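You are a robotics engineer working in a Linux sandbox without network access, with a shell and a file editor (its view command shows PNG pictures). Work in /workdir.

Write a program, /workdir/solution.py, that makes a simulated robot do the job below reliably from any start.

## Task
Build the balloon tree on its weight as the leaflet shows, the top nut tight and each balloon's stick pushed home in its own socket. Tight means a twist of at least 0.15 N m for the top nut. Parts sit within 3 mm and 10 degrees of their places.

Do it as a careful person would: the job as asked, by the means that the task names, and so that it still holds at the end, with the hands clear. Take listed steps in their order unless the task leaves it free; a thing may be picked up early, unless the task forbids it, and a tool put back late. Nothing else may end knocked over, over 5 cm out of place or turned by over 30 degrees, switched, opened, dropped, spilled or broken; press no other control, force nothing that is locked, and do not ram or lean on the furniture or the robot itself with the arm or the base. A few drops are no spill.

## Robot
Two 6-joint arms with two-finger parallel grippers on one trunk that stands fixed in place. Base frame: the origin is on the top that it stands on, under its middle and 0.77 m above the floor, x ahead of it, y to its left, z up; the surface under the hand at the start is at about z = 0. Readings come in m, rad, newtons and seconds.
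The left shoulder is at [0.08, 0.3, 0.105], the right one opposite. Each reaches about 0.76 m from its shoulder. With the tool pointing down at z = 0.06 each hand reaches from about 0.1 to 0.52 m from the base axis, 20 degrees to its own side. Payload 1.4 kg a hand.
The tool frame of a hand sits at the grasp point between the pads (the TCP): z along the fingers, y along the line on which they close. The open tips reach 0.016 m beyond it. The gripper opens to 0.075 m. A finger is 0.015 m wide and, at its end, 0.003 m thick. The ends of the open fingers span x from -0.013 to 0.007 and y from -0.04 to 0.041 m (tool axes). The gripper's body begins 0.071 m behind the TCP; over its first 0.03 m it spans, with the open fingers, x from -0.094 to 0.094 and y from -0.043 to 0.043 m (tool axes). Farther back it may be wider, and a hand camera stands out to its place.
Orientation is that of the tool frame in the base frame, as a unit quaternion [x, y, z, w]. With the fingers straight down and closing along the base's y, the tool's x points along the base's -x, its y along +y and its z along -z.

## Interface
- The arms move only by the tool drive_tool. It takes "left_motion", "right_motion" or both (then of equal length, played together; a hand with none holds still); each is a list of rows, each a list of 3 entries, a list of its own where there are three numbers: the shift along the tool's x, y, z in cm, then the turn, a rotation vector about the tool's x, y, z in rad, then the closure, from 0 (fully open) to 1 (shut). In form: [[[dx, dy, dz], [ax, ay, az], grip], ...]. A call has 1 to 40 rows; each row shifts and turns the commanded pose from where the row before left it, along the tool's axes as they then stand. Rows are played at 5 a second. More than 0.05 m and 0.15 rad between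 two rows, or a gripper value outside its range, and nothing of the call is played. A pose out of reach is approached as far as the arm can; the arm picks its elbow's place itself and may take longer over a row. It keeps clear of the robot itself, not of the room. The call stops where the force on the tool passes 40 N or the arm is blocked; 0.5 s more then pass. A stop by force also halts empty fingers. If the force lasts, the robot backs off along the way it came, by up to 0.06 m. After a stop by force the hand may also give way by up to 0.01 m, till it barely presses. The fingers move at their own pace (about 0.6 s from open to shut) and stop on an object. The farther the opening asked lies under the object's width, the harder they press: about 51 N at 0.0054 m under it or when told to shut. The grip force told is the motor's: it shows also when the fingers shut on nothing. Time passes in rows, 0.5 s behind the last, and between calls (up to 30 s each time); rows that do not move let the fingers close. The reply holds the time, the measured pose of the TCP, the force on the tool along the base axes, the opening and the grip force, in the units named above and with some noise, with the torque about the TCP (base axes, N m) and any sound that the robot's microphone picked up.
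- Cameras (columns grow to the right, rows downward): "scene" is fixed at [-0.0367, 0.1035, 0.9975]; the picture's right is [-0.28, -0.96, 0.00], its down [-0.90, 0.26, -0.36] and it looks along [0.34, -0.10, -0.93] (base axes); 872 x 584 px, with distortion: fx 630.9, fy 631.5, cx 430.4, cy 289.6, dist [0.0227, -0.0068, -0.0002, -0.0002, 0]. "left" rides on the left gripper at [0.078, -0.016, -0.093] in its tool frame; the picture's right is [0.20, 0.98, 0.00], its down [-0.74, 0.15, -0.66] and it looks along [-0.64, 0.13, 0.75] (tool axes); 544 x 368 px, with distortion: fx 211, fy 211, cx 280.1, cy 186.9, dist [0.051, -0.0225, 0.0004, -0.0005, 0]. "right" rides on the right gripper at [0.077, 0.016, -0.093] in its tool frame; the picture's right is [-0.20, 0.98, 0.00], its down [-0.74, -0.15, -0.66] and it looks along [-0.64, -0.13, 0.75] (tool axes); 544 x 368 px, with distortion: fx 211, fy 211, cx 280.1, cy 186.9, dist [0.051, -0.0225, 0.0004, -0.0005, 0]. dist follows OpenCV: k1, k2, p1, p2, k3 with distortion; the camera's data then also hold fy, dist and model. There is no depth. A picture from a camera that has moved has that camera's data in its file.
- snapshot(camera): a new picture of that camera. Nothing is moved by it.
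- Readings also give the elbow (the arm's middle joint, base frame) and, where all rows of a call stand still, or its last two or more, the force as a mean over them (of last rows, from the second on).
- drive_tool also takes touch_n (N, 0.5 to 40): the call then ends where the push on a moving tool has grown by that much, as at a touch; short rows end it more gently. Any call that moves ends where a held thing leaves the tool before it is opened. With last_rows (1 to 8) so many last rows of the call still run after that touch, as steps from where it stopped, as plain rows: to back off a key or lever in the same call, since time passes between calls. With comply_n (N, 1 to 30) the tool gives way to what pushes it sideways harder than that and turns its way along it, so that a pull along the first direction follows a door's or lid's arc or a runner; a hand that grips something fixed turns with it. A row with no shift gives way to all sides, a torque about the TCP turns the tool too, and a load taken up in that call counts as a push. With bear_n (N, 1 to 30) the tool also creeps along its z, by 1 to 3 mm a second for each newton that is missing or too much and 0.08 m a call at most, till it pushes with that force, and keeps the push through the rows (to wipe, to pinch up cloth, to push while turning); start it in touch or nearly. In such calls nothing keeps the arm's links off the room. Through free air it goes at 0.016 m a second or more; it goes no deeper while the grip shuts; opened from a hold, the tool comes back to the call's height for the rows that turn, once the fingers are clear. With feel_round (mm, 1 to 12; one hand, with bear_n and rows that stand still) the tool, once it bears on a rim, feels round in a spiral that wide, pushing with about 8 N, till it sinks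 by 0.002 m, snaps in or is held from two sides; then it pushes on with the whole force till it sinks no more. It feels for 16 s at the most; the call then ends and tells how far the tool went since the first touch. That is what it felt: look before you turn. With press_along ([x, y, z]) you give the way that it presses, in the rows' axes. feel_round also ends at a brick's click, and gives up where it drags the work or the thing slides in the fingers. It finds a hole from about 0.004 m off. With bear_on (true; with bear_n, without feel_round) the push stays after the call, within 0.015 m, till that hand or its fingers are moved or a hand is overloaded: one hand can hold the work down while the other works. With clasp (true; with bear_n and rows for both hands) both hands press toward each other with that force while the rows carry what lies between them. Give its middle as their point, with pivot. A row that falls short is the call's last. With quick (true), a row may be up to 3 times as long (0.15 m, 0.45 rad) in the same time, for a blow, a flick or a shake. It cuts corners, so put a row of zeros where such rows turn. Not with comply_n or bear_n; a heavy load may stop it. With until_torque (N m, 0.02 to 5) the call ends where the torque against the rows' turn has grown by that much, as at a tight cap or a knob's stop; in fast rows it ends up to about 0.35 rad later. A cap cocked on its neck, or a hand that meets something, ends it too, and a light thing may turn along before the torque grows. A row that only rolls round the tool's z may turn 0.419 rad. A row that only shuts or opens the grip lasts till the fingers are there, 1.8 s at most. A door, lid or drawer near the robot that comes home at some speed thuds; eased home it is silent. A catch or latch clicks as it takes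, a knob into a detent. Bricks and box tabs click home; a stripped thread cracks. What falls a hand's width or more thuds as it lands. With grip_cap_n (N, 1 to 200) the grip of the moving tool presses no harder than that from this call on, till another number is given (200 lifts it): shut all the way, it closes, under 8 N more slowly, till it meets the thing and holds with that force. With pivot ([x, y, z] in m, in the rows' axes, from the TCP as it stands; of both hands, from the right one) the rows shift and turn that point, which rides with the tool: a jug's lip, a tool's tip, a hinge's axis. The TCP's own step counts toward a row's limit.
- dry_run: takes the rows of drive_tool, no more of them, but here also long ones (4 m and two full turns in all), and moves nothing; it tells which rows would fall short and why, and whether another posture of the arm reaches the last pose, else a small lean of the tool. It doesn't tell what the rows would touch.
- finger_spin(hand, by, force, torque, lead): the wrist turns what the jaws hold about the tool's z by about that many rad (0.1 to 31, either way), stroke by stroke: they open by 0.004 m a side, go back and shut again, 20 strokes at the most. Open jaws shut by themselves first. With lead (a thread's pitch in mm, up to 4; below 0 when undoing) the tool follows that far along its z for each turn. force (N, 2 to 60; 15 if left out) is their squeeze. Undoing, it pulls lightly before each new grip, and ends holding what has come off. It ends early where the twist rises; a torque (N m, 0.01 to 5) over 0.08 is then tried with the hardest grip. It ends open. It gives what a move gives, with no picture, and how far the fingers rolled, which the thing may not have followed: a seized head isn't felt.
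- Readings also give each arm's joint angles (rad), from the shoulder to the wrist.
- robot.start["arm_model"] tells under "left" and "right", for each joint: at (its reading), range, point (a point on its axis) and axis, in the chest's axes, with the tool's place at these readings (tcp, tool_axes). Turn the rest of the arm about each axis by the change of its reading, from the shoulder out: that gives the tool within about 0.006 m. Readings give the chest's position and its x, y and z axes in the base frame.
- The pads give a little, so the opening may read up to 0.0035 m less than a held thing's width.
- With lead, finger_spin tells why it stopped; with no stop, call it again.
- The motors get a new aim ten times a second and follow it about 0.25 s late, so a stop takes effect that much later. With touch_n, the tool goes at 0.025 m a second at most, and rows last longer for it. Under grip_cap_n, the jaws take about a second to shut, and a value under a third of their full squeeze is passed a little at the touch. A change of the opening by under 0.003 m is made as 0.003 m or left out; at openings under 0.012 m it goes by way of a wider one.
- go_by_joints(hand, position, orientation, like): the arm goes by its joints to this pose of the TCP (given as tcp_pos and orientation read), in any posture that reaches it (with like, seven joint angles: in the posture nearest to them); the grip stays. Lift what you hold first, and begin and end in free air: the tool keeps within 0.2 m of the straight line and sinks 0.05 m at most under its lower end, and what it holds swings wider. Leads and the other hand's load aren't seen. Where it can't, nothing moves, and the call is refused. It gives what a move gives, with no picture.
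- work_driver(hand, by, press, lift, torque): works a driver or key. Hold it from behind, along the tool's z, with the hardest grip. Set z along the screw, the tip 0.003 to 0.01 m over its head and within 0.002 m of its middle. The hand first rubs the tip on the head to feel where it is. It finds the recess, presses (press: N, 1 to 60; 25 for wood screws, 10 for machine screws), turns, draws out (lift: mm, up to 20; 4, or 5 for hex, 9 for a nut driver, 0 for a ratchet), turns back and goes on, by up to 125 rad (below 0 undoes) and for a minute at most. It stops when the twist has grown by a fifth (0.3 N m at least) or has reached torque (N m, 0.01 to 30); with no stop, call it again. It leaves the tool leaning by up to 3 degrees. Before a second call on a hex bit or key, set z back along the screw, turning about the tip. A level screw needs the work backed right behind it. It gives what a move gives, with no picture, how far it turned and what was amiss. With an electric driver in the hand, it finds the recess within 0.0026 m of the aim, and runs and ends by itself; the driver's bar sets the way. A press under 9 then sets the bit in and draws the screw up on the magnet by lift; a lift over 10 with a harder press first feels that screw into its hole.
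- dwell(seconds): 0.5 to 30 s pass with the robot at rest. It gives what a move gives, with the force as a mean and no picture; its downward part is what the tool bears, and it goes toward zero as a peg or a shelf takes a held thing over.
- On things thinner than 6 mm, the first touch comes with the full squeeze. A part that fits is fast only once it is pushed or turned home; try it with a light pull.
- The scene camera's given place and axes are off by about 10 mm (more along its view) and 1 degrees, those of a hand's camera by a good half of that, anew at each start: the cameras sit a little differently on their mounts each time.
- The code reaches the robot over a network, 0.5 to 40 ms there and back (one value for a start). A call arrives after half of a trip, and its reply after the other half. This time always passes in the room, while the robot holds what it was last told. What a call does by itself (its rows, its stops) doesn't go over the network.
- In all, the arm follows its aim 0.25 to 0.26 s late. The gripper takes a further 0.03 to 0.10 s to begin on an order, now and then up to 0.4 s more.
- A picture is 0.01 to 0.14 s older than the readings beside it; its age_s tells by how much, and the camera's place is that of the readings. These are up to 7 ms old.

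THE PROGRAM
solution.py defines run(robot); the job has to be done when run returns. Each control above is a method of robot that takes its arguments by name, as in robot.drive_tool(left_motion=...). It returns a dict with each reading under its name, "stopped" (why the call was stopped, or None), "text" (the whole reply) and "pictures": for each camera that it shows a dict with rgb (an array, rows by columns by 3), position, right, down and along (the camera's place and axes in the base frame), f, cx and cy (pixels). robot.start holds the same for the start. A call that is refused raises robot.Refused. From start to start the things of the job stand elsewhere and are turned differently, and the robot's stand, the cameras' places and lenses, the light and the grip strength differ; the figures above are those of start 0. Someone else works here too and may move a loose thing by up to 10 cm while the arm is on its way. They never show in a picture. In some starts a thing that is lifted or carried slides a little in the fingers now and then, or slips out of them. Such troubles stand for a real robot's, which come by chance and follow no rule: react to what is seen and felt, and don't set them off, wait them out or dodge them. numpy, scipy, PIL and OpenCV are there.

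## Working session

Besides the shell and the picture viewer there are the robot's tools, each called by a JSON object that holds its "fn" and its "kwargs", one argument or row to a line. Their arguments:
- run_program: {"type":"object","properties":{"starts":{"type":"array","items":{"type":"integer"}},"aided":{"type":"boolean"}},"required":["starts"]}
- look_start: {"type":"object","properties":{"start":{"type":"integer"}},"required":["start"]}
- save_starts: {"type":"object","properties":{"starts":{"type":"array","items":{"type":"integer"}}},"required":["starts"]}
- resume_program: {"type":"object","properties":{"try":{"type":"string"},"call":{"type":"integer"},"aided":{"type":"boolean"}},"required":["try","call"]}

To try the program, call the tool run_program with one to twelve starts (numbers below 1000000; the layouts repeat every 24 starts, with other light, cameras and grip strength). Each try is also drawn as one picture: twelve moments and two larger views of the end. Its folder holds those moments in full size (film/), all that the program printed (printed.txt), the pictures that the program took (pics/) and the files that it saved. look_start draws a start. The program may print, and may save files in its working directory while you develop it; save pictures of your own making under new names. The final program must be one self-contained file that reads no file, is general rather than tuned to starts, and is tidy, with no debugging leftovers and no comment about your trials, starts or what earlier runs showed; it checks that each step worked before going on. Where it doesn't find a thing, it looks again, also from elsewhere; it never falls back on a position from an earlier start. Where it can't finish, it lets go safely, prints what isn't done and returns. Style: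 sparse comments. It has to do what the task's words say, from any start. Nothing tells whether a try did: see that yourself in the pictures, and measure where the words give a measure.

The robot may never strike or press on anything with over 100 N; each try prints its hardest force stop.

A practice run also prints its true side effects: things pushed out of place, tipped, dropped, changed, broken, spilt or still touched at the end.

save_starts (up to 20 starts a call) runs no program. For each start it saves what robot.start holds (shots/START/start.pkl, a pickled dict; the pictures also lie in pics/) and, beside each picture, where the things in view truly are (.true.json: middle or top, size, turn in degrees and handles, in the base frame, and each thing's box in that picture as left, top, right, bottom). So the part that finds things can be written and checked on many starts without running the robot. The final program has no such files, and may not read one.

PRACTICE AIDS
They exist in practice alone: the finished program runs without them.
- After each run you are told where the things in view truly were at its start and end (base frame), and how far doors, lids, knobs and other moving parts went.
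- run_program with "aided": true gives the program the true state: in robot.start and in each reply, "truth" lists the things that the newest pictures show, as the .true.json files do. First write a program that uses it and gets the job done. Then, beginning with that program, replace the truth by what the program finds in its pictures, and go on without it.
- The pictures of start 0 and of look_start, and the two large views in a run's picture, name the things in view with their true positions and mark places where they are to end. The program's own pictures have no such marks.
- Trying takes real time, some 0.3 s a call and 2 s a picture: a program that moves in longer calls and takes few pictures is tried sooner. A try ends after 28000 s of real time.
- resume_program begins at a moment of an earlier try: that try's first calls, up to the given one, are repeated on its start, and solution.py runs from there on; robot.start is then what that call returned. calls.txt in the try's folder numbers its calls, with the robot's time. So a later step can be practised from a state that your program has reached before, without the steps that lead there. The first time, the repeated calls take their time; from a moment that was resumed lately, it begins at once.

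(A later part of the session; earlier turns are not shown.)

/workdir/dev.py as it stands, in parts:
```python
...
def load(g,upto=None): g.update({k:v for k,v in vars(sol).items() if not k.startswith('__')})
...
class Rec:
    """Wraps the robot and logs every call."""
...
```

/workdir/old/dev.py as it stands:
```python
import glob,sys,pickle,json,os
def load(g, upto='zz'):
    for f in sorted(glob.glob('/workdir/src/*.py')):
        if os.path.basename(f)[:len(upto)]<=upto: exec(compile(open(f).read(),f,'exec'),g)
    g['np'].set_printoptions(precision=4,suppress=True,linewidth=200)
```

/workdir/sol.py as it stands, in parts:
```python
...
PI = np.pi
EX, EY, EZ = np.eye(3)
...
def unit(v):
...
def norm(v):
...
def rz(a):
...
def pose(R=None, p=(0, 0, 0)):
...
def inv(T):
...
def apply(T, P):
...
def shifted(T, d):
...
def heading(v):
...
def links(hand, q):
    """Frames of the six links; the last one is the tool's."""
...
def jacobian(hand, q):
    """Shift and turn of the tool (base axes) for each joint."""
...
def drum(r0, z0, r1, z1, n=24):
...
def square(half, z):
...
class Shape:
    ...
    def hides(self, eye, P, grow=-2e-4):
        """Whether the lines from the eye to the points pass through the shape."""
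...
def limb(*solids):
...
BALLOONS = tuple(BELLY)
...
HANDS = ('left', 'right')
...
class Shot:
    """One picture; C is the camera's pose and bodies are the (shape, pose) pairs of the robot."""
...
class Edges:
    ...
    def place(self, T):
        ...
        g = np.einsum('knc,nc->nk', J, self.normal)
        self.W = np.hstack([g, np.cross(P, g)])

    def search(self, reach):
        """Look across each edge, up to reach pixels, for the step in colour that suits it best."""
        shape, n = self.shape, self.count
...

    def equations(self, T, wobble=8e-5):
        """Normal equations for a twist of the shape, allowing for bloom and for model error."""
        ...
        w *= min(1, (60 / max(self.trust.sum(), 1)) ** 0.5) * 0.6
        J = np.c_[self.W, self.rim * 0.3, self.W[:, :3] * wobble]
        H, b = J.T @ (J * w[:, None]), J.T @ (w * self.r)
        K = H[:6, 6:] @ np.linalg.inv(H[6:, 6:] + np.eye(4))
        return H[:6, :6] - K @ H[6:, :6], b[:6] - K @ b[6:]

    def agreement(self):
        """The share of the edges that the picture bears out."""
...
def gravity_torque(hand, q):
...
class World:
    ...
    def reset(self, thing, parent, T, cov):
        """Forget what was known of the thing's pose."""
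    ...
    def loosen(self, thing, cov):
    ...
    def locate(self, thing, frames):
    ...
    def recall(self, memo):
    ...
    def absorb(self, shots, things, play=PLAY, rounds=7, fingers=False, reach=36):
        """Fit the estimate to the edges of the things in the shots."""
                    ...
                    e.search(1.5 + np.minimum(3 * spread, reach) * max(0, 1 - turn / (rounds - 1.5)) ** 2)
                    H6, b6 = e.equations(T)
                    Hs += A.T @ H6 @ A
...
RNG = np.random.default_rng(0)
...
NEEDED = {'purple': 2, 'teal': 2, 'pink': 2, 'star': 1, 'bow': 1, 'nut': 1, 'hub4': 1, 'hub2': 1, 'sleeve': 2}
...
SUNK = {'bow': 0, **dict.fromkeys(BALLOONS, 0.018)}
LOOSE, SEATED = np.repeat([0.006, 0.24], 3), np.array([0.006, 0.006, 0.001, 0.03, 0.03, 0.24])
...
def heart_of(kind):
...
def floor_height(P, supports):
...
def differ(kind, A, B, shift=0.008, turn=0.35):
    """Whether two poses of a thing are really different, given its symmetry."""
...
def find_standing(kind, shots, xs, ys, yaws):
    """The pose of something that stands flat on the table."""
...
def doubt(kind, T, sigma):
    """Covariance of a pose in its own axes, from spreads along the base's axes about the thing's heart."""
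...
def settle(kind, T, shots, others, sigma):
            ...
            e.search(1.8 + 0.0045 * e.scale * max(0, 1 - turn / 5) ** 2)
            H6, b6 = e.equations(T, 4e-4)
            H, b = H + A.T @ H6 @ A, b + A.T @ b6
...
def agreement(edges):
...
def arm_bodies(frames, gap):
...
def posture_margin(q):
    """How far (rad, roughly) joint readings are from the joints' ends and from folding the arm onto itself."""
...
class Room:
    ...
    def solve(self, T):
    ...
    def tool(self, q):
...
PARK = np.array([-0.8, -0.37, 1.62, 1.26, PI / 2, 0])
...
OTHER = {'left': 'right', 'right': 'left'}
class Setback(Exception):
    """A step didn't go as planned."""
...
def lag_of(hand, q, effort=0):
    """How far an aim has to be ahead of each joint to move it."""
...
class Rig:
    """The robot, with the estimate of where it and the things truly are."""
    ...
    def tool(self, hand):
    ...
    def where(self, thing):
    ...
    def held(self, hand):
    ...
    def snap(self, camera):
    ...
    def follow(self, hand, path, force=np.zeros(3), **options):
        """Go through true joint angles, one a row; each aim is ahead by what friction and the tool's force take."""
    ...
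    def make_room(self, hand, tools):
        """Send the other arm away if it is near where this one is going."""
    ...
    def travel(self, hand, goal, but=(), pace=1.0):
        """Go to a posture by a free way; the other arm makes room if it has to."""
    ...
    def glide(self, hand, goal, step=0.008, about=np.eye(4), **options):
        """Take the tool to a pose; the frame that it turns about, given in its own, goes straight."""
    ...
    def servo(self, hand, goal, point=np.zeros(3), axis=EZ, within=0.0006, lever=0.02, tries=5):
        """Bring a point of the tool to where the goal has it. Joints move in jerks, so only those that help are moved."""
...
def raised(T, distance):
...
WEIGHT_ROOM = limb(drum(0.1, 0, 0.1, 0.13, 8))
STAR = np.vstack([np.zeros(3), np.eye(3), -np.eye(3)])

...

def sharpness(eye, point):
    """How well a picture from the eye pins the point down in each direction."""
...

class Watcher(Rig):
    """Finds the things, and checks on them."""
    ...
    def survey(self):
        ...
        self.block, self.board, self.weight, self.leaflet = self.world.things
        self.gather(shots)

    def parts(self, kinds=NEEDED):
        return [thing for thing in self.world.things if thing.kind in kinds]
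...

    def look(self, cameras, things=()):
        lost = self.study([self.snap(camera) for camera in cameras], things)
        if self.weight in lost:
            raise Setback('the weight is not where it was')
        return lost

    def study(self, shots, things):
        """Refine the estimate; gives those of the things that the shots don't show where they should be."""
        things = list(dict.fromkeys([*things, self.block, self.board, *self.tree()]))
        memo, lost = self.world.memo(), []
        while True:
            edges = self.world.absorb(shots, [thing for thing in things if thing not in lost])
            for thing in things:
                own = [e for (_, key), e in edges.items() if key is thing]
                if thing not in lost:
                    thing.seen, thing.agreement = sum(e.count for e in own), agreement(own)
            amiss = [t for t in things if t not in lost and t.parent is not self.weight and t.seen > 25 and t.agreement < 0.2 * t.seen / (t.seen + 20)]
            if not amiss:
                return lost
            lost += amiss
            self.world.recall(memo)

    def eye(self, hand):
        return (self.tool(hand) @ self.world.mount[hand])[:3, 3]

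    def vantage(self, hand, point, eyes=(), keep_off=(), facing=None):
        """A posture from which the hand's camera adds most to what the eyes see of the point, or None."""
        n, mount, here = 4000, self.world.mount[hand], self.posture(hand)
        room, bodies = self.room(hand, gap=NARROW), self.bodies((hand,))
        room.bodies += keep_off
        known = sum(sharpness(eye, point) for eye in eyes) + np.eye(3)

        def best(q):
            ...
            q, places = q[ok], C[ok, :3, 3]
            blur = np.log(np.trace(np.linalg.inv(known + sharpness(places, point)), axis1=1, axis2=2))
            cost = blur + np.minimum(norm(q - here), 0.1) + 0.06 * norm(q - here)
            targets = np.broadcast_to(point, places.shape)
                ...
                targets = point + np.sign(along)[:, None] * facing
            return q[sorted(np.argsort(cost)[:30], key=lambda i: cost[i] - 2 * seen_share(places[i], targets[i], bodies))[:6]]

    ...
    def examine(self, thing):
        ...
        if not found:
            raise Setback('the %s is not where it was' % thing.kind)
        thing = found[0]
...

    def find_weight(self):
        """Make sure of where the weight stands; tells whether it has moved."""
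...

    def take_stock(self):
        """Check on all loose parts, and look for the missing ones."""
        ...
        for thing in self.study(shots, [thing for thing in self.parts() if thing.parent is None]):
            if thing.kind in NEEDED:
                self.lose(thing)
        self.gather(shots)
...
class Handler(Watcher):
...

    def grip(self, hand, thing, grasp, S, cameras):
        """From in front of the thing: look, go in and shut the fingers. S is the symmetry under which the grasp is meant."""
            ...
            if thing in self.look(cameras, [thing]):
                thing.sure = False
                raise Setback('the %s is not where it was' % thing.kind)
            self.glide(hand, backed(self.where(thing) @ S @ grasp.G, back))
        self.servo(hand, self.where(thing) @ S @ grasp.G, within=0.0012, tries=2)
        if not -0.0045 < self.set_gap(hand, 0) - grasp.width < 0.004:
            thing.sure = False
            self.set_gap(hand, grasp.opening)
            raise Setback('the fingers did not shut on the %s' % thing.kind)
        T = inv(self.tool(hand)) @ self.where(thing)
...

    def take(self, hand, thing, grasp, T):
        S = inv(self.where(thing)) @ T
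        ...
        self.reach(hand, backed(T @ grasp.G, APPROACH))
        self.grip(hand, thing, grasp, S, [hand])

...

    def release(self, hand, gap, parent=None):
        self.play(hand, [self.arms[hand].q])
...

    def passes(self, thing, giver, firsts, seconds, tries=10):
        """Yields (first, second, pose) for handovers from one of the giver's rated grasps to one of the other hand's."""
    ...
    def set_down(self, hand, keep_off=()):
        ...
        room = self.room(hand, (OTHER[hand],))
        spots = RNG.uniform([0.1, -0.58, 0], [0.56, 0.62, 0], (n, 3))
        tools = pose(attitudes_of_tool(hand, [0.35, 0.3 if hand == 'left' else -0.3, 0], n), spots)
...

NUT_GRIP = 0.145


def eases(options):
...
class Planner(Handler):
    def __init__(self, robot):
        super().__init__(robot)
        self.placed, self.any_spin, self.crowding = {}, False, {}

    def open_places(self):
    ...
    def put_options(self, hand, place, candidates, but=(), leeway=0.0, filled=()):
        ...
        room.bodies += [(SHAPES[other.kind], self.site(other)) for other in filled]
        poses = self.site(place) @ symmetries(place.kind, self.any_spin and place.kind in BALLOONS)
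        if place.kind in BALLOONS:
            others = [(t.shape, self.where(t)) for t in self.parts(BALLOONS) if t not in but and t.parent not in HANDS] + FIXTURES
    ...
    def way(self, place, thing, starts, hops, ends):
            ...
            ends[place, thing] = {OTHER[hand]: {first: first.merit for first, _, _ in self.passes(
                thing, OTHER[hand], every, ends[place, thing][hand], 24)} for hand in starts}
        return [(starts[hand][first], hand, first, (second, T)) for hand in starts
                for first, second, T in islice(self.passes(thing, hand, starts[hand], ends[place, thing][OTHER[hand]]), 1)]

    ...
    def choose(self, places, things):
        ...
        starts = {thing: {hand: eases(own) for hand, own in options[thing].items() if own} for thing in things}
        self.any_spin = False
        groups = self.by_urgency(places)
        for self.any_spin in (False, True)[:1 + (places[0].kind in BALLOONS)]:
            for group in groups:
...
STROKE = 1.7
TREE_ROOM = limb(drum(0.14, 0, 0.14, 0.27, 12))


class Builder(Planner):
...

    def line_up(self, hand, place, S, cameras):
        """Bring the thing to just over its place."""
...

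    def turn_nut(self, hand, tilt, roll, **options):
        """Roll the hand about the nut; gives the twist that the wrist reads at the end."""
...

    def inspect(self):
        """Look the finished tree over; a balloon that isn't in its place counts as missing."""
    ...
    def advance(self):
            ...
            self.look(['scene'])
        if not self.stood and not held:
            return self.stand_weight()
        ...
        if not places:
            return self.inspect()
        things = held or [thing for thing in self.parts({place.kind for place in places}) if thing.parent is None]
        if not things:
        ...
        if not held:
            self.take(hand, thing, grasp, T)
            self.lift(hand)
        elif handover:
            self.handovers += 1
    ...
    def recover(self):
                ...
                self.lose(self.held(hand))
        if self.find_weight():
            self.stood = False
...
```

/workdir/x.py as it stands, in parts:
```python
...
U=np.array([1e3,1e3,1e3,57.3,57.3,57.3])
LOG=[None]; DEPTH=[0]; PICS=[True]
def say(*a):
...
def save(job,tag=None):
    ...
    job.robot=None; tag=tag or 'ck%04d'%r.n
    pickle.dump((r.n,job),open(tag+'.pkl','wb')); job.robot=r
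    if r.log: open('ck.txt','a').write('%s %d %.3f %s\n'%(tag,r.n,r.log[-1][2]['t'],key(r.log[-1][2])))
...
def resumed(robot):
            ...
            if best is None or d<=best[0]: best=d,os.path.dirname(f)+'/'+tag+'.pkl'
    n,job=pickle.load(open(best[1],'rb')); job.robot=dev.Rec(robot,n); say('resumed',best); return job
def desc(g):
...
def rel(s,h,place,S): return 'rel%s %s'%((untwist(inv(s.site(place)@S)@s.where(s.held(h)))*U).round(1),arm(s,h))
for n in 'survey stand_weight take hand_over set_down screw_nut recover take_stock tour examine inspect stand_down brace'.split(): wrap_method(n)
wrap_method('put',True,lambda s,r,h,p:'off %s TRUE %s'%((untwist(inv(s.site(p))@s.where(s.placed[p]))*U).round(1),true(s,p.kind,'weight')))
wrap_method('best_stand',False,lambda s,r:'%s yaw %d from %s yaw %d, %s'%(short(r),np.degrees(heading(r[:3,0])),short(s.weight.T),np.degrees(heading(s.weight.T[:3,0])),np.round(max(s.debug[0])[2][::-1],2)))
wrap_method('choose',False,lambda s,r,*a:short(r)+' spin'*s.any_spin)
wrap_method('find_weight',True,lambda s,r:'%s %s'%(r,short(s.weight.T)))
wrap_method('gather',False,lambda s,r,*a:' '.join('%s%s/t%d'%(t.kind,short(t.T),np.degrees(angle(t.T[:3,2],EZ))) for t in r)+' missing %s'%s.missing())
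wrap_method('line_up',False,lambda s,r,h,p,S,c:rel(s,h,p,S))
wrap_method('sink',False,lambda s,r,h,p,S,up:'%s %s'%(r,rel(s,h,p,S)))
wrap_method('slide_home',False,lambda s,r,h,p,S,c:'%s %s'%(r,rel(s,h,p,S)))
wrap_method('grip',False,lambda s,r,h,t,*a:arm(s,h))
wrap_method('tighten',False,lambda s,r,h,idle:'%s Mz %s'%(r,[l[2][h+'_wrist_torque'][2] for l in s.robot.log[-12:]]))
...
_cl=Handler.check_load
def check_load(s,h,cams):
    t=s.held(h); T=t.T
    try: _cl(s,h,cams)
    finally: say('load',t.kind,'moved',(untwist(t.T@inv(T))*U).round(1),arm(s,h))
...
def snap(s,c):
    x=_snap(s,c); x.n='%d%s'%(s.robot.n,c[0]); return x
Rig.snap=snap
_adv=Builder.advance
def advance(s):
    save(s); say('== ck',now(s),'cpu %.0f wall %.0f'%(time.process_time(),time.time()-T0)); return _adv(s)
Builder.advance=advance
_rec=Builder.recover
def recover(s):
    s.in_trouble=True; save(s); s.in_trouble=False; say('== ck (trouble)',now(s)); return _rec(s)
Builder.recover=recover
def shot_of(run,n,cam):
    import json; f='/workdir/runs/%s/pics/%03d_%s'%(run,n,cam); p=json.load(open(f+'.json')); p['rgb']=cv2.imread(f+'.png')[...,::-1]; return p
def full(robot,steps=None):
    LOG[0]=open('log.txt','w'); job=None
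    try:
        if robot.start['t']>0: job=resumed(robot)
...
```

```bash
cd /workdir; cat > t41.py <<'E'
from x import *
import re
run='035_start21'; L=open('runs/%s/log.txt'%run).read().split('\n')
for i,l in enumerate(L):
    if l.startswith('load ') and L[i+1].startswith('== ck'):
        n=int(re.search(r'#(\d+)',L[i+1]).group(1)); j=offline(run,n)
        for h in HANDS:
            t=j.held(h)
            if t:
                a=j.arms[h]; J=jacobian(h,a.q); up=np.linalg.solve(J,[0,0,1,0,0,0]); res=a.aim-a.q-lag_of(h,a.q)*np.clip(up*.035/.0015,-1,1)
                print(n,t.kind,'block %d/%.2f board %d/%.2f'%(j.block.seen,j.block.agreement,j.board.seen,j.board.agreement),'short',((J@res)*U).round(1),'res',(res*1e3).round(),a.force)
E
python t41.py
```

```text
98 sleeve block 38/0.50 board 38/0.48 short [ 1.4  0.5  2.1  0.  -0.3  0.1] res [ 1.  0. -8.  3.  0. -1.] [-0.85 -0.41 -4.47]
159 bow block 0/0.00 board 55/0.55 short [ 2.7 -1.4  2.2 -0.4 -0.3  0.4] res [ -6.  -3.  -2.   4.  12. -11.] [-0.84  0.39 -4.23]
270 hub4 block 0/0.00 board 51/0.58 short [ 3.  -0.  24.3 -2.3 -1.5 -0.2] res [ -6. -45.  -7.   3.  -6.  -8.] [-1.41  1.1  -4.51]
310 sleeve block 0/0.00 board 38/0.54 short [ 1.2  1.6  2.  -0.   0.1 -0.2] res [-5. -5. -1.  3. -4. -8.] [-1.02  0.56 -3.92]
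358 hub2 block 0/0.00 board 108/0.66 short [ 0.3  1.6  2.   0.3  0.3 -0.2] res [ 5. -4. -2.  6. -3. 10.] [-0.84 -1.52 -4.61]
419 nut block 0/0.00 board 53/0.52 short [-1.7 -1.6  2.2 -0.1 -0.1 -0.1] res [ -4. -11.   3.   7.   2.  -2.] [-0.11  0.16 -4.09]
568 purple block 63/0.59 board 39/0.50 short [-3.4  1.6 -3.6  0.   0.1  0.1] res [ -4. -13.  29. -14.   0.  -2.] [-6.57  1.16 -4.31]
1150 purple block 44/0.53 board 23/0.38 short [ 0.7  0.5  0.3 -0.2 -0.2 -0.4] res [ -6.  -3.   1.  -1.  -3. -13.] [-3.19  0.73 -4.7 ]
1285 star block 40/0.50 board 0/0.00 short [0.2 0.2 0.6 0.  0.  0.3] res [-0.  1. -4.  4.  1.  4.] [-7.74 -1.05 -4.4 ]
1360 teal block 75/0.61 board 0/0.00 short [ 1.3 -0.9  3.8  0.  -0.3  0.1] res [  3.  -1. -14.   8.  -0.   5.] [-0.11  0.33 -3.83]
1445 pink block 43/0.56 board 45/0.43 short [ 1.5  0.5  1.1 -0.1 -0.3 -0.1] res [-3.  1. -5.  0. -2. -6.] [-4.8   0.48 -4.45]
1513 pink block 53/0.38 board 0/0.00 short [ 1.9 -1.3  2.6 -0.8 -0.4  0.4] res [  2.   0.  -1.   7. -16.   4.] [-1.46  1.33 -4.16]
1576 teal block 15/0.02 board 0/0.00 short [-1.7 -6.5 12.1 -2.6  0.5  0.2] res [  1.  -8.  -9.  61. -20.  -8.] [ 0.16  1.05 -7.55]
1629 teal block 0/0.00 board 0/0.00 short [ 1.4  0.1 12.3  0.8 -1.6  0.3] res [  1. -28.   2.  -3.   1.   7.] [-1.5  -0.11 -3.89]
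1674 teal block 62/0.01 board 0/0.00 short [ 1.3 -1.1  1.4  0.1 -0.2  0.1] res [ 5. -5. -1.  1. -1.  6.] [-0.91  0.99 -4.13]
1705 teal block 0/0.00 board 0/0.00 short [ 1.  -1.1  4.   0.2 -0.1  0.3] res [ 4. -7. -5.  5.  5.  8.] [-0.64  0.47 -3.97]
1750 teal block 0/0.00 board 0/0.00 short [ 1.3 -1.3  0.3 -0.  -0.1  0.2] res [ 4. -2.  1.  1. -1.  7.] [-0.41  1.81 -3.1 ]
1780 teal block 33/0.01 board 0/0.00 short [ 2.5 -0.1  3.6  0.3 -0.6  0.3] res [ 4. -3. -4. -7.  6.  6.] [-0.46  0.19 -4.47]
1810 teal block 0/0.00 board 0/0.00 short [ 1.5 -1.2  0.7  0.  -0.1  0.2] res [ 5. -1. -1.  2. -0.  9.] [-0.86  0.35 -3.8 ]
```

```bash
cd /workdir; cat > t42.py <<'E'
from x import *
for n in (270,1629,1576,568,310):
    j=offline('035_start21',n); a=j.arms['left']; print(n,a.q,(a.aim-a.q)*1e3,lag_of('left',a.q)*1e3,gravity_torque('left',a.q),posture_margin(a.q),j.tool('left')[:3,3])
E
python t42.py; grep -n "drive_tool\|go_by" runs/035_start21/log.txt | cut -c1-200; sed -n '266,270p' runs/035_start21/calls.txt
```

```text
270 [0.9602 0.6715 1.1192 0.8499 1.6286 0.1342] [ -6.2126 -22.8148 -25.8221  17.747   -6.3727  -8.015 ] [ 6.875  22.2461 18.9085 14.9484 12.5647 13.5096] [ 0.     10.8307  5.7724  0.8707 -0.0221 -0.0008] 0.6192306120688744 [ 0.3529 -0.112   0.0743]
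1629 [-0.4683  0.8608  0.9492  1.0838  2.1077 -0.3109] [  0.9316 -24.9617 -16.0715   7.6832   1.4545   6.7818] [ 6.875  23.3754 18.3765 10.6258 15.8519 13.8768] [ 0.     11.5836  5.4177  0.5105 -0.296   0.0314] 0.44924696915330853 [0.4479 0.5947 0.0582]
1576 [-0.8932  0.1223  2.2471  1.3592  1.1468  0.4395] [  1.1018 -20.942  -24.9528  73.6955 -20.3045  -7.6196] [ 6.875  12.9182 15.6806 12.476  14.8548 13.5512] [ 0.      4.6121  3.6204 -0.6647  0.2129 -0.0043] 0.17679974336518423 [0.2012 0.3267 0.0794]
568 [ 0.1073  0.0977  1.6227  1.4072  1.6247 -1.1153] [-4.0332  2.1344 10.7827 -6.7987  0.1401 -2.2749] [ 6.875  14.8141 17.8743  7.0988 13.2843 13.525 ] [ 0.      5.8761  5.0829  0.2166 -0.082   0.0021] 0.12883198677197005 [0.3389 0.3167 0.1522]
310 [1.1222 0.5234 1.3362 0.9622 1.8905 0.9171] [ -4.8781 -25.3387 -19.1758  15.5379  -3.9195  -8.0723] [ 6.875  20.4372 18.5909 12.2727 13.8388 13.5469] [ 0.      9.6248  5.5606  0.6477 -0.1282 -0.0039] 0.5737527690552177 [ 0.2722 -0.0934  0.073 ]
806:    #1579 drive_tool: None | heard: thud, thud
266 400.5 s drive_tool
267 401.4 s drive_tool
268 403.0 s drive_tool
269 403.0 s snapshot
270 404.1 s dwell
```

```bash
cd /workdir; python - <<'E'
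def sub(p,a,b,n=1):
    s=open(p).read(); assert s.count(a)>=1,(p,a); open(p,'w').write(s.replace(a,b,n))
def between(p,a,b,new):
    s=open(p).read(); i=s.index(a); j=s.index(b,i+1) if b else len(s); open(p,'w').write(s[:i]+new+s[j:])
# sight: model error as a nuisance
sub('src/d_sight.py',"        self.W = np.hstack([g, np.cross(P, g)])\n","""        self.W = np.hstack([g, np.cross(P, g)])
        arms = P - np.average(P, 0, shape.slop[self.i] ** 2)
        self.bent = np.cross(arms, g) / np.sqrt(np.average(norm(arms) ** 2, 0, shape.slop[self.i] ** 2) + 1e-6)
""")
between('src/d_sight.py',"        J = np.c_[self.W, self.rim * 0.3","        return H[:6, :6]","""        slop = np.maximum(0.8 * self.shape.slop[self.i, None], wobble)
        J = np.c_[self.W, self.rim * (0.3 + 0.3 * self.shape.slop[self.i] * self.scale), self.W[:, :3] * slop, self.bent * slop]
        H, b = J.T @ (J * w[:, None]), J.T @ (w * self.r)
        K = H[:6, 6:] @ np.linalg.inv(H[6:, 6:] + np.eye(7))
""")
sub('src/d_sight.py',"def equations(self, T, wobble=8e-5)","def equations(self, wobble=8e-5)")
sub('src/e_world.py',"e.equations(T)","e.equations()")
sub('src/f_find.py',"e.equations(T, 4e-4)","e.equations(4e-4)")

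p='src/j_watch.py'
between(p,"def sharpness(","class Watcher",'''def sharpness(eye, point, axis):
    """How well a picture from the eye pins the point down in each direction; a stick along the axis shows little along itself."""
    v = unit(point - eye)
    along = axis - (v @ axis)[..., None] * v
    blind = 0.95 * v[..., None] * v[..., None, :] + 0.75 * along[..., None] * along[..., None, :]
    return (np.eye(3) - blind) / np.maximum(norm(point - eye), 0.11)[..., None, None] ** 2


def seen_share(eye, point, bodies, size):
    P = point + 0.4 * size * STAR + size * unit(eye - point)
    hidden = np.zeros(len(P), bool)
    for shape, T in bodies:
        hidden |= shape.hides((eye - T[:3, 3]) @ T[:3, :3], (P - T[:3, 3]) @ T[:3, :3])
    return 1 - hidden.mean()


''')
sub(p,"        self.gather(shots)\n\n    def parts","        for thing in self.world.things:\n            thing.sure = True\n        self.gather(shots)\n\n    def parts")
between(p,"    def look(self","    def eye(",'''    def look(self, cameras, things=()):
        return self.heed(self.study([self.snap(camera) for camera in cameras], things))

    def heed(self, lost):
        for thing in lost:
            thing.sure = False
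        if self.weight in lost:
            raise Setback('the weight is not where it was')
        return lost

    def study(self, shots, things):
        """Refine the estimate; gives the things that the shots don't show where they should be."""
        things = list(dict.fromkeys([*things, self.block, self.board, *self.tree()]))
        memo, lost = self.world.memo(), []
        while True:
            things = [thing for thing in things if thing not in lost and thing.parent not in lost]
            edges = self.world.absorb(shots, things)
            for thing in things:
                own = [e for (_, key), e in edges.items() if key is thing]
                thing.seen, thing.agreement = sum(e.count for e in own), agreement(own)
            amiss = [t for t in things if t.seen > 25 and t.agreement < 0.2 * t.seen / (t.seen + 20)
                     and not (t.parent is self.weight and t.kind in ON_ROD)]
            if not amiss:
                return lost
            lost += amiss
            self.world.recall(memo)

''')
sub(p,"STAR = np.vstack","ON_ROD = ('sleeve', 'hub4', 'hub2')\nSTAR = np.vstack")
sub(p,"keep_off=(), facing=None):","keep_off=(), facing=None, axis=np.zeros(3)):")
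sub(p,"        known = sum(sharpness(eye, point) for eye in eyes) + np.eye(3)\n","        known = sum(sharpness(eye, point, axis) for eye in eyes) + np.eye(3)\n        size = 0.013 if axis.any() else 0.022\n")
sub(p,"""            blur = np.log(np.trace(np.linalg.inv(known + sharpness(places, point)), axis1=1, axis2=2))
            cost = blur + ""","""            blur = np.sum(np.linalg.inv(known + sharpness(places, point, axis)) * (np.eye(3) - 0.9 * np.outer(axis, axis)), (1, 2))
            cost = np.log(blur) + """)
sub(p,"np.argsort(cost)[:30], key=lambda i: cost[i] - 2 * seen_share(places[i], targets[i], bodies))","np.argsort(cost)[:50], key=lambda i: cost[i] - 3 * seen_share(places[i], targets[i], bodies, size))")
between(p,"    def find_weight(","    def take_stock",'''    def locate(self, base):
        """Make sure of where the weight or a board stands; tells whether it has moved."""
        before = base.T
        riders = [t for t in self.parts() if t.parent is None and floor_height(apply(t.T, heart_of(t.kind)), [(base.shape, before)]) > 0]
        for attempt in range(3):
            shots = self.tour() if attempt == 2 else [self.snap(camera) for camera in ('scene', *HANDS)]
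            if base in self.study(shots, []) or base.seen < 40:
                near = np.linspace(-0.12, 0.12, 9)
                T = find_standing(base.kind, shots, before[0, 3] + near, before[1, 3] + near, heading(before[:3, 0]) + 5 * near)[0]
                self.world.reset(base, None, T, np.diag(np.square([0.008, 0.008, 0, 0, 0, 0.06])))
                if base in self.study(shots, []) or base.agreement < 0.3:
                    base.T = before
                    self.unknown = [(WEIGHT_ROOM, before)] * (base is self.weight)
                    for hand in HANDS:
                        self.travel(hand, PARK)
                    continue
            self.unknown, base.sure = [], True
            moved = differ(base.kind, before, base.T, 0.006, 0.05)
            for thing in riders * moved:
                T = base.T @ inv(before) @ thing.T
                self.world.reset(thing, None, T, doubt(thing.kind, T, SEATED / 2))
            return moved
        raise Setback('the %s cannot be found' % base.kind)

''')
sub(p,"            if thing.kind in NEEDED:\n","            if thing.kind in NEEDED and thing.parent is None:\n")

p='src/k_job.py'
sub(p,"def grip(self, hand, thing, grasp, S, cameras):","def grip(self, hand, thing, grasp, S, cameras, squeeze=200):")
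sub(p,"""                thing.sure = False
                raise Setback('the %s is not where it was' % thing.kind)""","""                raise Setback('the %s is not where it was' % thing.kind)""")
sub(p,"within=0.0012, tries=2)\n        if not -0.0045 < self.set_gap(hand, 0) - grasp.width < 0.004:","within=0.0012, lever=0.035, tries=2)\n        if not -0.0045 < self.set_gap(hand, 0, grip_cap_n=squeeze) - grasp.width < 0.004:")
sub(p,"            self.set_gap(hand, grasp.opening)\n            raise Setback('the fingers","            self.set_gap(hand, grasp.opening, grip_cap_n=200)\n            self.retreat(hand, APPROACH / 2)\n            raise Setback('the fingers")
sub(p,"def take(self, hand, thing, grasp, T):","def take(self, hand, thing, grasp, T, squeeze=200):")
between(p,"        self.grip(hand, thing, grasp, S, [hand])","    def release(",'''        self.grip(hand, thing, grasp, S, [hand], squeeze)

    def fetch(self, hand, thing, grasp, T):
        """Pick a part up. A peg is drawn from its hole with a light grip: cocked, it would take the board along."""
        foot = apply(T, [0, 0, thing.shape.corners[:, 2].min()])
        slab = next((slab for slab in (self.block, self.board) if floor_height(foot, [(slab.shape, slab.T)]) > 0), None)
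        stuck_in = slab and foot[2] < slab.shape.corners[:, 2].max() - 0.008 and T[2, 2] > 0.95
        self.take(hand, thing, grasp, T, 6 if stuck_in else 200)
        start = self.tool(hand)
        self.glide(hand, shifted(start, LIFT * EZ), 0.005)
        short = LIFT - (self.tool(hand) - start)[2, 3]
        self.set_gap(hand, 0, grip_cap_n=200)
        if slab:
            self.world.loosen(slab, NUDGED)
        try:
            self.check_load(hand, [hand])
        finally:
            if stuck_in and self.arms[hand].gap > 0.002 and (short > 0.008 or slab.seen > 10 and slab.agreement < 0.08):
                self.glide(hand, start, 0.004)
                self.release(hand, grasp.opening)
                self.retreat(hand)
                self.world.loosen(slab, 9 * NUDGED)
                thing.sure = slab.sure = False
                raise Setback('the %s is jammed in the %s' % (thing.kind, slab.kind))

    def check_load(self, hand, cameras, shots=()):
        """See how the thing lies in the fingers now."""
        thing = self.held(hand)
        if self.arms[hand].gap > 0.002:
            shots, before, fits = [*shots, *map(self.snap, cameras)], self.world.memo(), []
            for scale in (1, 5):
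                self.world.recall(before)
                self.world.loosen(thing, in_hand_doubt(thing.T, scale * SLIDE))
                lost = self.study(shots, [thing])
                fits.append((thing.agreement - 0.01 * scale, lost, self.world.memo()))
                if thing.agreement > 0.35 or thing.seen < 25:
                    break
            _, lost, memo = max(fits, key=lambda fit: fit[0])
            self.world.recall(memo)
            if thing not in self.heed(lost):
                return
        thing.sure = False
        raise Setback('the %s is not in the fingers as it was' % thing.kind)

''')
sub(p,"spots = RNG.uniform([0.1, -0.58, 0], [0.56, 0.62, 0], (n, 3))","spots = RNG.uniform([0.12, 0, 0], [0.48, 0.52, 0], (n, 3)) * [1, 1 if hand == 'left' else -1, 1]")
sub(p,"def passes(self, thing, giver, firsts, seconds, tries=10):","def passes(self, thing, giver, firsts, seconds, tries):")

p='src/l_plan.py'
sub(p,"        self.placed, self.any_spin, self.crowding = {}, False, {}\n","        self.placed, self.crowding = {}, {}\n        self.any_spin, self.leeway, self.tries = EFFORTS[0]\n")
sub(p,"NUT_GRIP = 0.145\n","NUT_GRIP = 0.145\nEFFORTS = (False, 0, 14), (False, 0.001, 40), (True, 0, 14), (True, 0.002, 40)\n")
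sub(p,"""        poses = self.site(place) @ symmetries(place.kind, self.any_spin and place.kind in BALLOONS)
""","""        poses = self.site(place) @ symmetries(place.kind, self.any_spin and place.kind in SUNK)
        leeway += self.leeway
""")
sub(p,"ends[place, thing][hand], 24)}","ends[place, thing][hand], 2 * self.tries)}")
sub(p,"ends[place, thing][OTHER[hand]]), 1)]","ends[place, thing][OTHER[hand]], self.tries), 1)]")
sub(p,"        self.any_spin = False\n","        self.any_spin, self.leeway, self.tries = EFFORTS[0]\n")
sub(p,"for self.any_spin in (False, True)[:1 + (places[0].kind in BALLOONS)]:","for self.any_spin, self.leeway, self.tries in EFFORTS:")

p='src/m_build.py'
sub(p,"TREE_ROOM = limb(drum(0.14, 0, 0.14, 0.27, 12))\n","")
between(p,"    def line_up(","    def turn_nut(",'''    def measure(self, hand, place, S):
        """See the held thing over its place from two sides; gives the cameras that go on watching."""
        thing, other, room = self.held(hand), OTHER[hand], self.room(hand)
        seat, grasp = self.site(place) @ S, self.holding(hand)
        keep_off = [(thing.shape, seat)] + [body for tool, _, _ in place.putting(seat, grasp.G, grasp) for body in arm_bodies(
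            room.stand @ links(hand, room.solve(tool)[0]), grasp.opening)]
        point = apply(raised(seat, place.depth + HOVER / 2), [0, 0, thing.shape.corners[:, 2].min()])
        shots = []
        for _ in range(2):
            if self.observe(other, point, [shot.C[:3, 3] for shot in shots], keep_off, axis=seat[:3, 2]):
                shots.append(self.snap(other))
        self.world.loosen(self.weight, NUDGED)
        self.check_load(hand, [hand], shots)
        return HANDS if shots else [hand]

    def line_up(self, hand, place, S, cameras):
        """Bring the thing to just over its place."""
        thing = self.held(hand)
        tip = [0, 0, thing.shape.corners[:, 2].min()]
        for attempt, up in enumerate((0.004, 0.003, 0.003)):
            goal = raised(self.site(place) @ S, place.depth + up)
            if attempt == 0:
                self.glide(hand, goal @ inv(thing.T), 0.004)
            self.servo(hand, goal @ inv(thing.T), apply(thing.T, tip), goal[:3, 2], 0.0007, 0.016, 5)
            if thing in self.look(cameras, [thing]):
                raise Setback('the %s is not in the fingers as it was' % thing.kind)
            if self.offset(thing, place, S)[0] < 0.0007:
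                break

    def sink(self, hand, place, S, up, jiggles):
        """Lower the thing along its way to so far above its seat, jiggling it if it catches."""
        thing, seat = self.held(hand), self.site(place) @ S
        self.glide(hand, raised(seat, up - 0.001) @ inv(thing.T), 0.002 if up > place.depth - 0.02 else 0.005)
        for reach in (0.001, 0.0016, 0.0022)[:jiggles]:
            height = self.offset(thing, place, S)[1]
            if height < up + 0.003:
                break
            a = np.arange(1, 21) * PI / 5
            shifts = np.c_[np.cos(a), np.sin(a), 0 * a] * (reach * np.minimum(np.minimum(a, a[-1] - a) / 1.5, 1))[:, None]
            path = raised(seat, height - 0.006) @ pose(rz(30 * reach * np.sin(0.75 * a)), shifts) @ inv(thing.T)
            self.follow(hand, self.room(hand).solve(path)[0])
            self.glide(hand, raised(seat, max(up - 0.001, height - 0.012)) @ inv(thing.T), 0.002)
        return self.offset(thing, place, S)[1] < up + 0.003

    def slide_home(self, hand, place, S, cameras):
        thing = self.held(hand)
        for up in sorted({max(place.depth - down, place.rest) for down in (0.008, 0.018, 1)}, reverse=True):
            if not self.sink(hand, place, S, up, 3 if thing.kind in ON_ROD else 1):
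                return False
        if place is not TOP_NUT:
            seat = self.site(place) @ S
            self.glide(hand, raised(seat, -0.002) @ inv(thing.T), force=-4 * seat[:3, 2])
            self.play(hand, [self.arms[hand].q])
        self.world.loosen(self.weight, NUDGED)
        self.check_load(hand, cameras)
        beside, height = self.offset(thing, place, S)
        return beside < 0.003 and abs(height - place.rest) < (0.0035 if thing.kind in BALLOONS else 0.0022)

    def put(self, hand, place):
        thing, grasp = self.held(hand), self.holding(hand)
        T = self.put_options(hand, place, [grasp], leeway=0.003)[grasp][1]
        S, tools = inv(self.site(place)) @ T, [stage[0] for stage in place.putting(T, grasp.G, grasp)]
        self.make_room(hand, tools)
        self.reach(hand, tools[2])
        for _ in range(3):
            cameras = self.measure(hand, place, S)
            grasp = self.holding(hand)
            if not self.put_options(hand, place, [grasp], leeway=0.005):
                raise Setback('the %s has slid in the fingers' % thing.kind)
            seated = False
            try:
                self.line_up(hand, place, S, cameras)
                seated = self.slide_home(hand, place, S, cameras)
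            finally:
                if not seated:
                    self.glide(hand, raised(self.site(place) @ S, place.depth + HOVER) @ inv(thing.T), 0.004)
                    self.world.loosen(self.weight, 4 * NUDGED)
            if seated:
                break
        else:
            raise Setback('the %s does not go in' % place.name)
        seat = inv(self.weight.T) @ raised(self.site(place) @ (S if thing.kind in SUNK else np.eye(4)), place.rest)
        self.release(hand, grasp.width + 0.008)
        self.world.reset(thing, self.weight, seat, SEATED_ON)
        self.placed[place] = thing
        self.retreat(hand, 0.03)
        self.world.loosen(self.weight, NUDGED)
        self.look(cameras, [thing])

''')
between(p,"    def inspect(","        if not self.stood and not held",'''    def inspect(self, place):
        """Look closely at a part of the tree; if it isn't in its place, it counts as missing."""
        thing, shots = self.placed[place], []
        for _ in range(2):
            shots += self.close_up(apply(self.where(thing), heart_of(thing.kind)), shots)
        self.world.loosen(self.weight, NUDGED)
        self.world.loosen(thing, np.diag(np.square([0.001, 0.001, 0.003, 0.04, 0.04, 0.3])))
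        if thing in self.heed(self.study(shots, [thing])):
            del self.placed[place]
            self.lose(thing)
            raise Setback('the %s is not in its place' % place.name)
        thing.sure = True

    def look_over(self):
        shots = []
        for hand in HANDS:
            if self.observe(hand, apply(self.weight.T, [0, 0, 0.13]), [shot.C[:3, 3] for shot in shots]):
                shots.append(self.snap(hand))
            self.travel(hand, PARK)
        self.heed(self.study(shots + [self.snap('scene')], []))
        self.done = all(thing.sure for thing in self.placed.values())

    def advance(self):
        """Do the next thing that the leaflet asks for."""
        held = [thing for thing in self.parts() if thing.parent in HANDS]
        if not held:
            self.handovers = 0
            self.look(['scene'])
            for slab in (self.block, self.board):
                if not slab.sure:
                    self.locate(slab)
            for place, thing in self.placed.items():
                if not thing.sure:
                    return self.inspect(place)
''')
sub(p,"            return self.inspect()\n","            return self.look_over()\n")
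sub(p,"            self.take(hand, thing, grasp, T)\n            self.lift(hand)\n","            self.fetch(hand, thing, grasp, T)\n")
sub(p,"        if self.find_weight():","        if self.locate(self.weight):")

p='x.py'
sub(p,"wrap_method('find_weight',True,lambda s,r:'%s %s'%(r,short(s.weight.T)))","wrap_method('locate',False,lambda s,r,b:'%s %s'%(r,short(b.T)))")
sub(p,"lambda s,r,h,p,S,up:","lambda s,r,h,p,S,up,j:")
sub(p,"def check_load(s,h,cams):\n    t=s.held(h); T=t.T\n    try: _cl(s,h,cams)","def check_load(s,h,*a):\n    t=s.held(h); T=t.T\n    try: _cl(s,h,*a)")
sub(p,"short(r)+' spin'*s.any_spin)","short(r)+' spin'*s.any_spin+' effort'*(s.tries>20))")
sub(p,"inspect stand_down brace'","inspect look_over stand_down brace'")
sub(p,"x.n='%d%s'%(s.robot.n,c[0]); return x","""x.n='%d%s'%(s.robot.n,c[0])
    pickle.dump((x.n,c,x.stance,x.f,x.centre,x.k,x.gain,cv2.imencode('.png',x.rgb,[cv2.IMWRITE_PNG_COMPRESSION,1])[1]),open('raw_%s.pkl'%x.n,'wb')); return x
def raw(run,n):
    n,c,st,f,ce,k,gain,png=pickle.load(open('/workdir/runs/%s/raw_%s.pkl'%(run,n),'rb'))
    x=Shot(c,dict(rgb=cv2.imdecode(png,1),f=f[0],fy=f[1],cx=ce[0],cy=ce[1],dist=k,along=EZ,right=EX,position=0*EZ),st); x.gain,x.n=gain,n; return x
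_play=Rig.play
def play(s,h,aims,**o):
    a=s.arms[h]; q0,a0,w0,n0=a.q,a.aim,a.way,s.robot.n; r=_play(s,h,aims,**o)
    pickle.dump(dict(n=s.robot.n,n0=n0,h=h,q0=q0,a0=a0,w0=w0,aims=np.array(aims),q=a.q,F=a.force,M=r[h+'_wrist_torque'],gap=a.gap,t=r['t'],by=[f.name for f in traceback.extract_stack(limit=9) if 'sol.py' in f.filename][::-1],truth=r.get('truth') if len(aims)>999 else None),open('moves.pkl','ab')); return r
Rig.play=play
def moves(run):
    f=open('/workdir/runs/%s/moves.pkl'%run,'rb'); out=[]
    while True:
        try: out.append(pickle.load(f))
        except EOFError: return out""")
sub(p,"    s.in_trouble=True; save(s); s.in_trouble=False;","    TROUBLE[0]+=1\n    if TROUBLE[0]>TROUBLE[1]: raise RuntimeError('too many setbacks')\n    s.in_trouble=True; save(s); s.in_trouble=False;")
sub(p,"LOG=[None];","TROUBLE=[0,5]; WALL=[3300]; LOG=[None];")
sub(p,"time.time()-T0)); return _adv(s)","time.time()-T0))\n    if time.time()-T0>WALL[0]: raise RuntimeError('out of wall time')\n    return _adv(s)")
sub(p,"[-4:]))","[-3:]))")
sub(p,"pickle.dump((r.n,job),open","job.rng=RNG.bit_generator.state; pickle.dump((r.n,job),open")
sub(p,"job.robot=dev.Rec(robot,n); say(","job.robot=dev.Rec(robot,n); RNG.bit_generator.state=job.rng; say(")
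sub(p,"wrap_method('grip',","_ft=Handler.fetch\ndef fetch(s,h,t,g,T):\n    _ft(s,h,t,g,T); say('fetched block %d/%.2f board %d/%.2f'%(s.block.seen,s.block.agreement,s.board.seen,s.board.agreement))\nHandler.fetch=fetch\nwrap_method('grip',")
E
python -c "import x" && python -m pyflakes sol.py 2>/dev/null | head; cat > t43.py <<'E'
from x import *
j=offline('035_start21',568); h='left'; j.any_spin,j.leeway,j.tries=EFFORTS[0]
place=PLACES[8]; t=j.held(h); g=j.holding(h); T=j.put_options(h,place,[g],leeway=.003)[g][1]
a=j.arms[h]; a.q=j.room(h).solve(raised(T,.03)@g.G)[0]-j.world.error[h][:6]
point=apply(raised(T,.024),[0,0,0]); eyes=[]
for k in range(3):
    t0=time.time(); q=j.vantage('right',point,eyes,[],axis=T[:3,2]); j.arms['right'].q=q-j.world.error['right'][:6]; eyes.append(j.eye('right')); print(apply(inv(T),eyes[-1]).round(3),time.time()-t0)
E
python t43.py
```

```text
[-0.036  0.051  0.141] 0.8012726306915283
[-0.116 -0.049  0.101] 0.2066943645477295
[0.046 0.083 0.111] 0.22883963584899902
```

```bash
cd /workdir && ls && wc -l src/*.py x.py
```

```text
__pycache__
armarm.pkl
armarm2.pkl
cams.pkl
colours.pkl
dev.py
dim.json
exp0.py
exp1.py
exp2.py
exp3.py
exp4.py
lg.py
mont.py
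nutfaces.pkl
off.py
old
pics
runs
shots
sol.py
solution.py
src
start0
t13.py
t15.py
t20.py
t21.py
t22.py
t23.py
t24.py
t25.py
t26.py
t27.py
t28.py
t29.py
t30.py
t31.py
t32.py
t33.py
t34.py
t35.py
t36.py
t37.py
t38.py
t39.py
t40.py
t41.py
t42.py
t43.py
truth.py
v
vw.py
wpose.pkl
x.py
   176 src/a_geom.py
    43 src/b0_paint.py
   140 src/b1_shape.py
   153 src/c_models.py
   165 src/d_sight.py
   208 src/e_world.py
   299 src/f_find.py
   159 src/g_room.py
   216 src/h_arms.py
   162 src/i_plan.py
   230 src/j_watch.py
   220 src/k_job.py
   153 src/l_plan.py
   325 src/m_build.py
    12 src/n_run.py
   141 x.py
  2802 total
```

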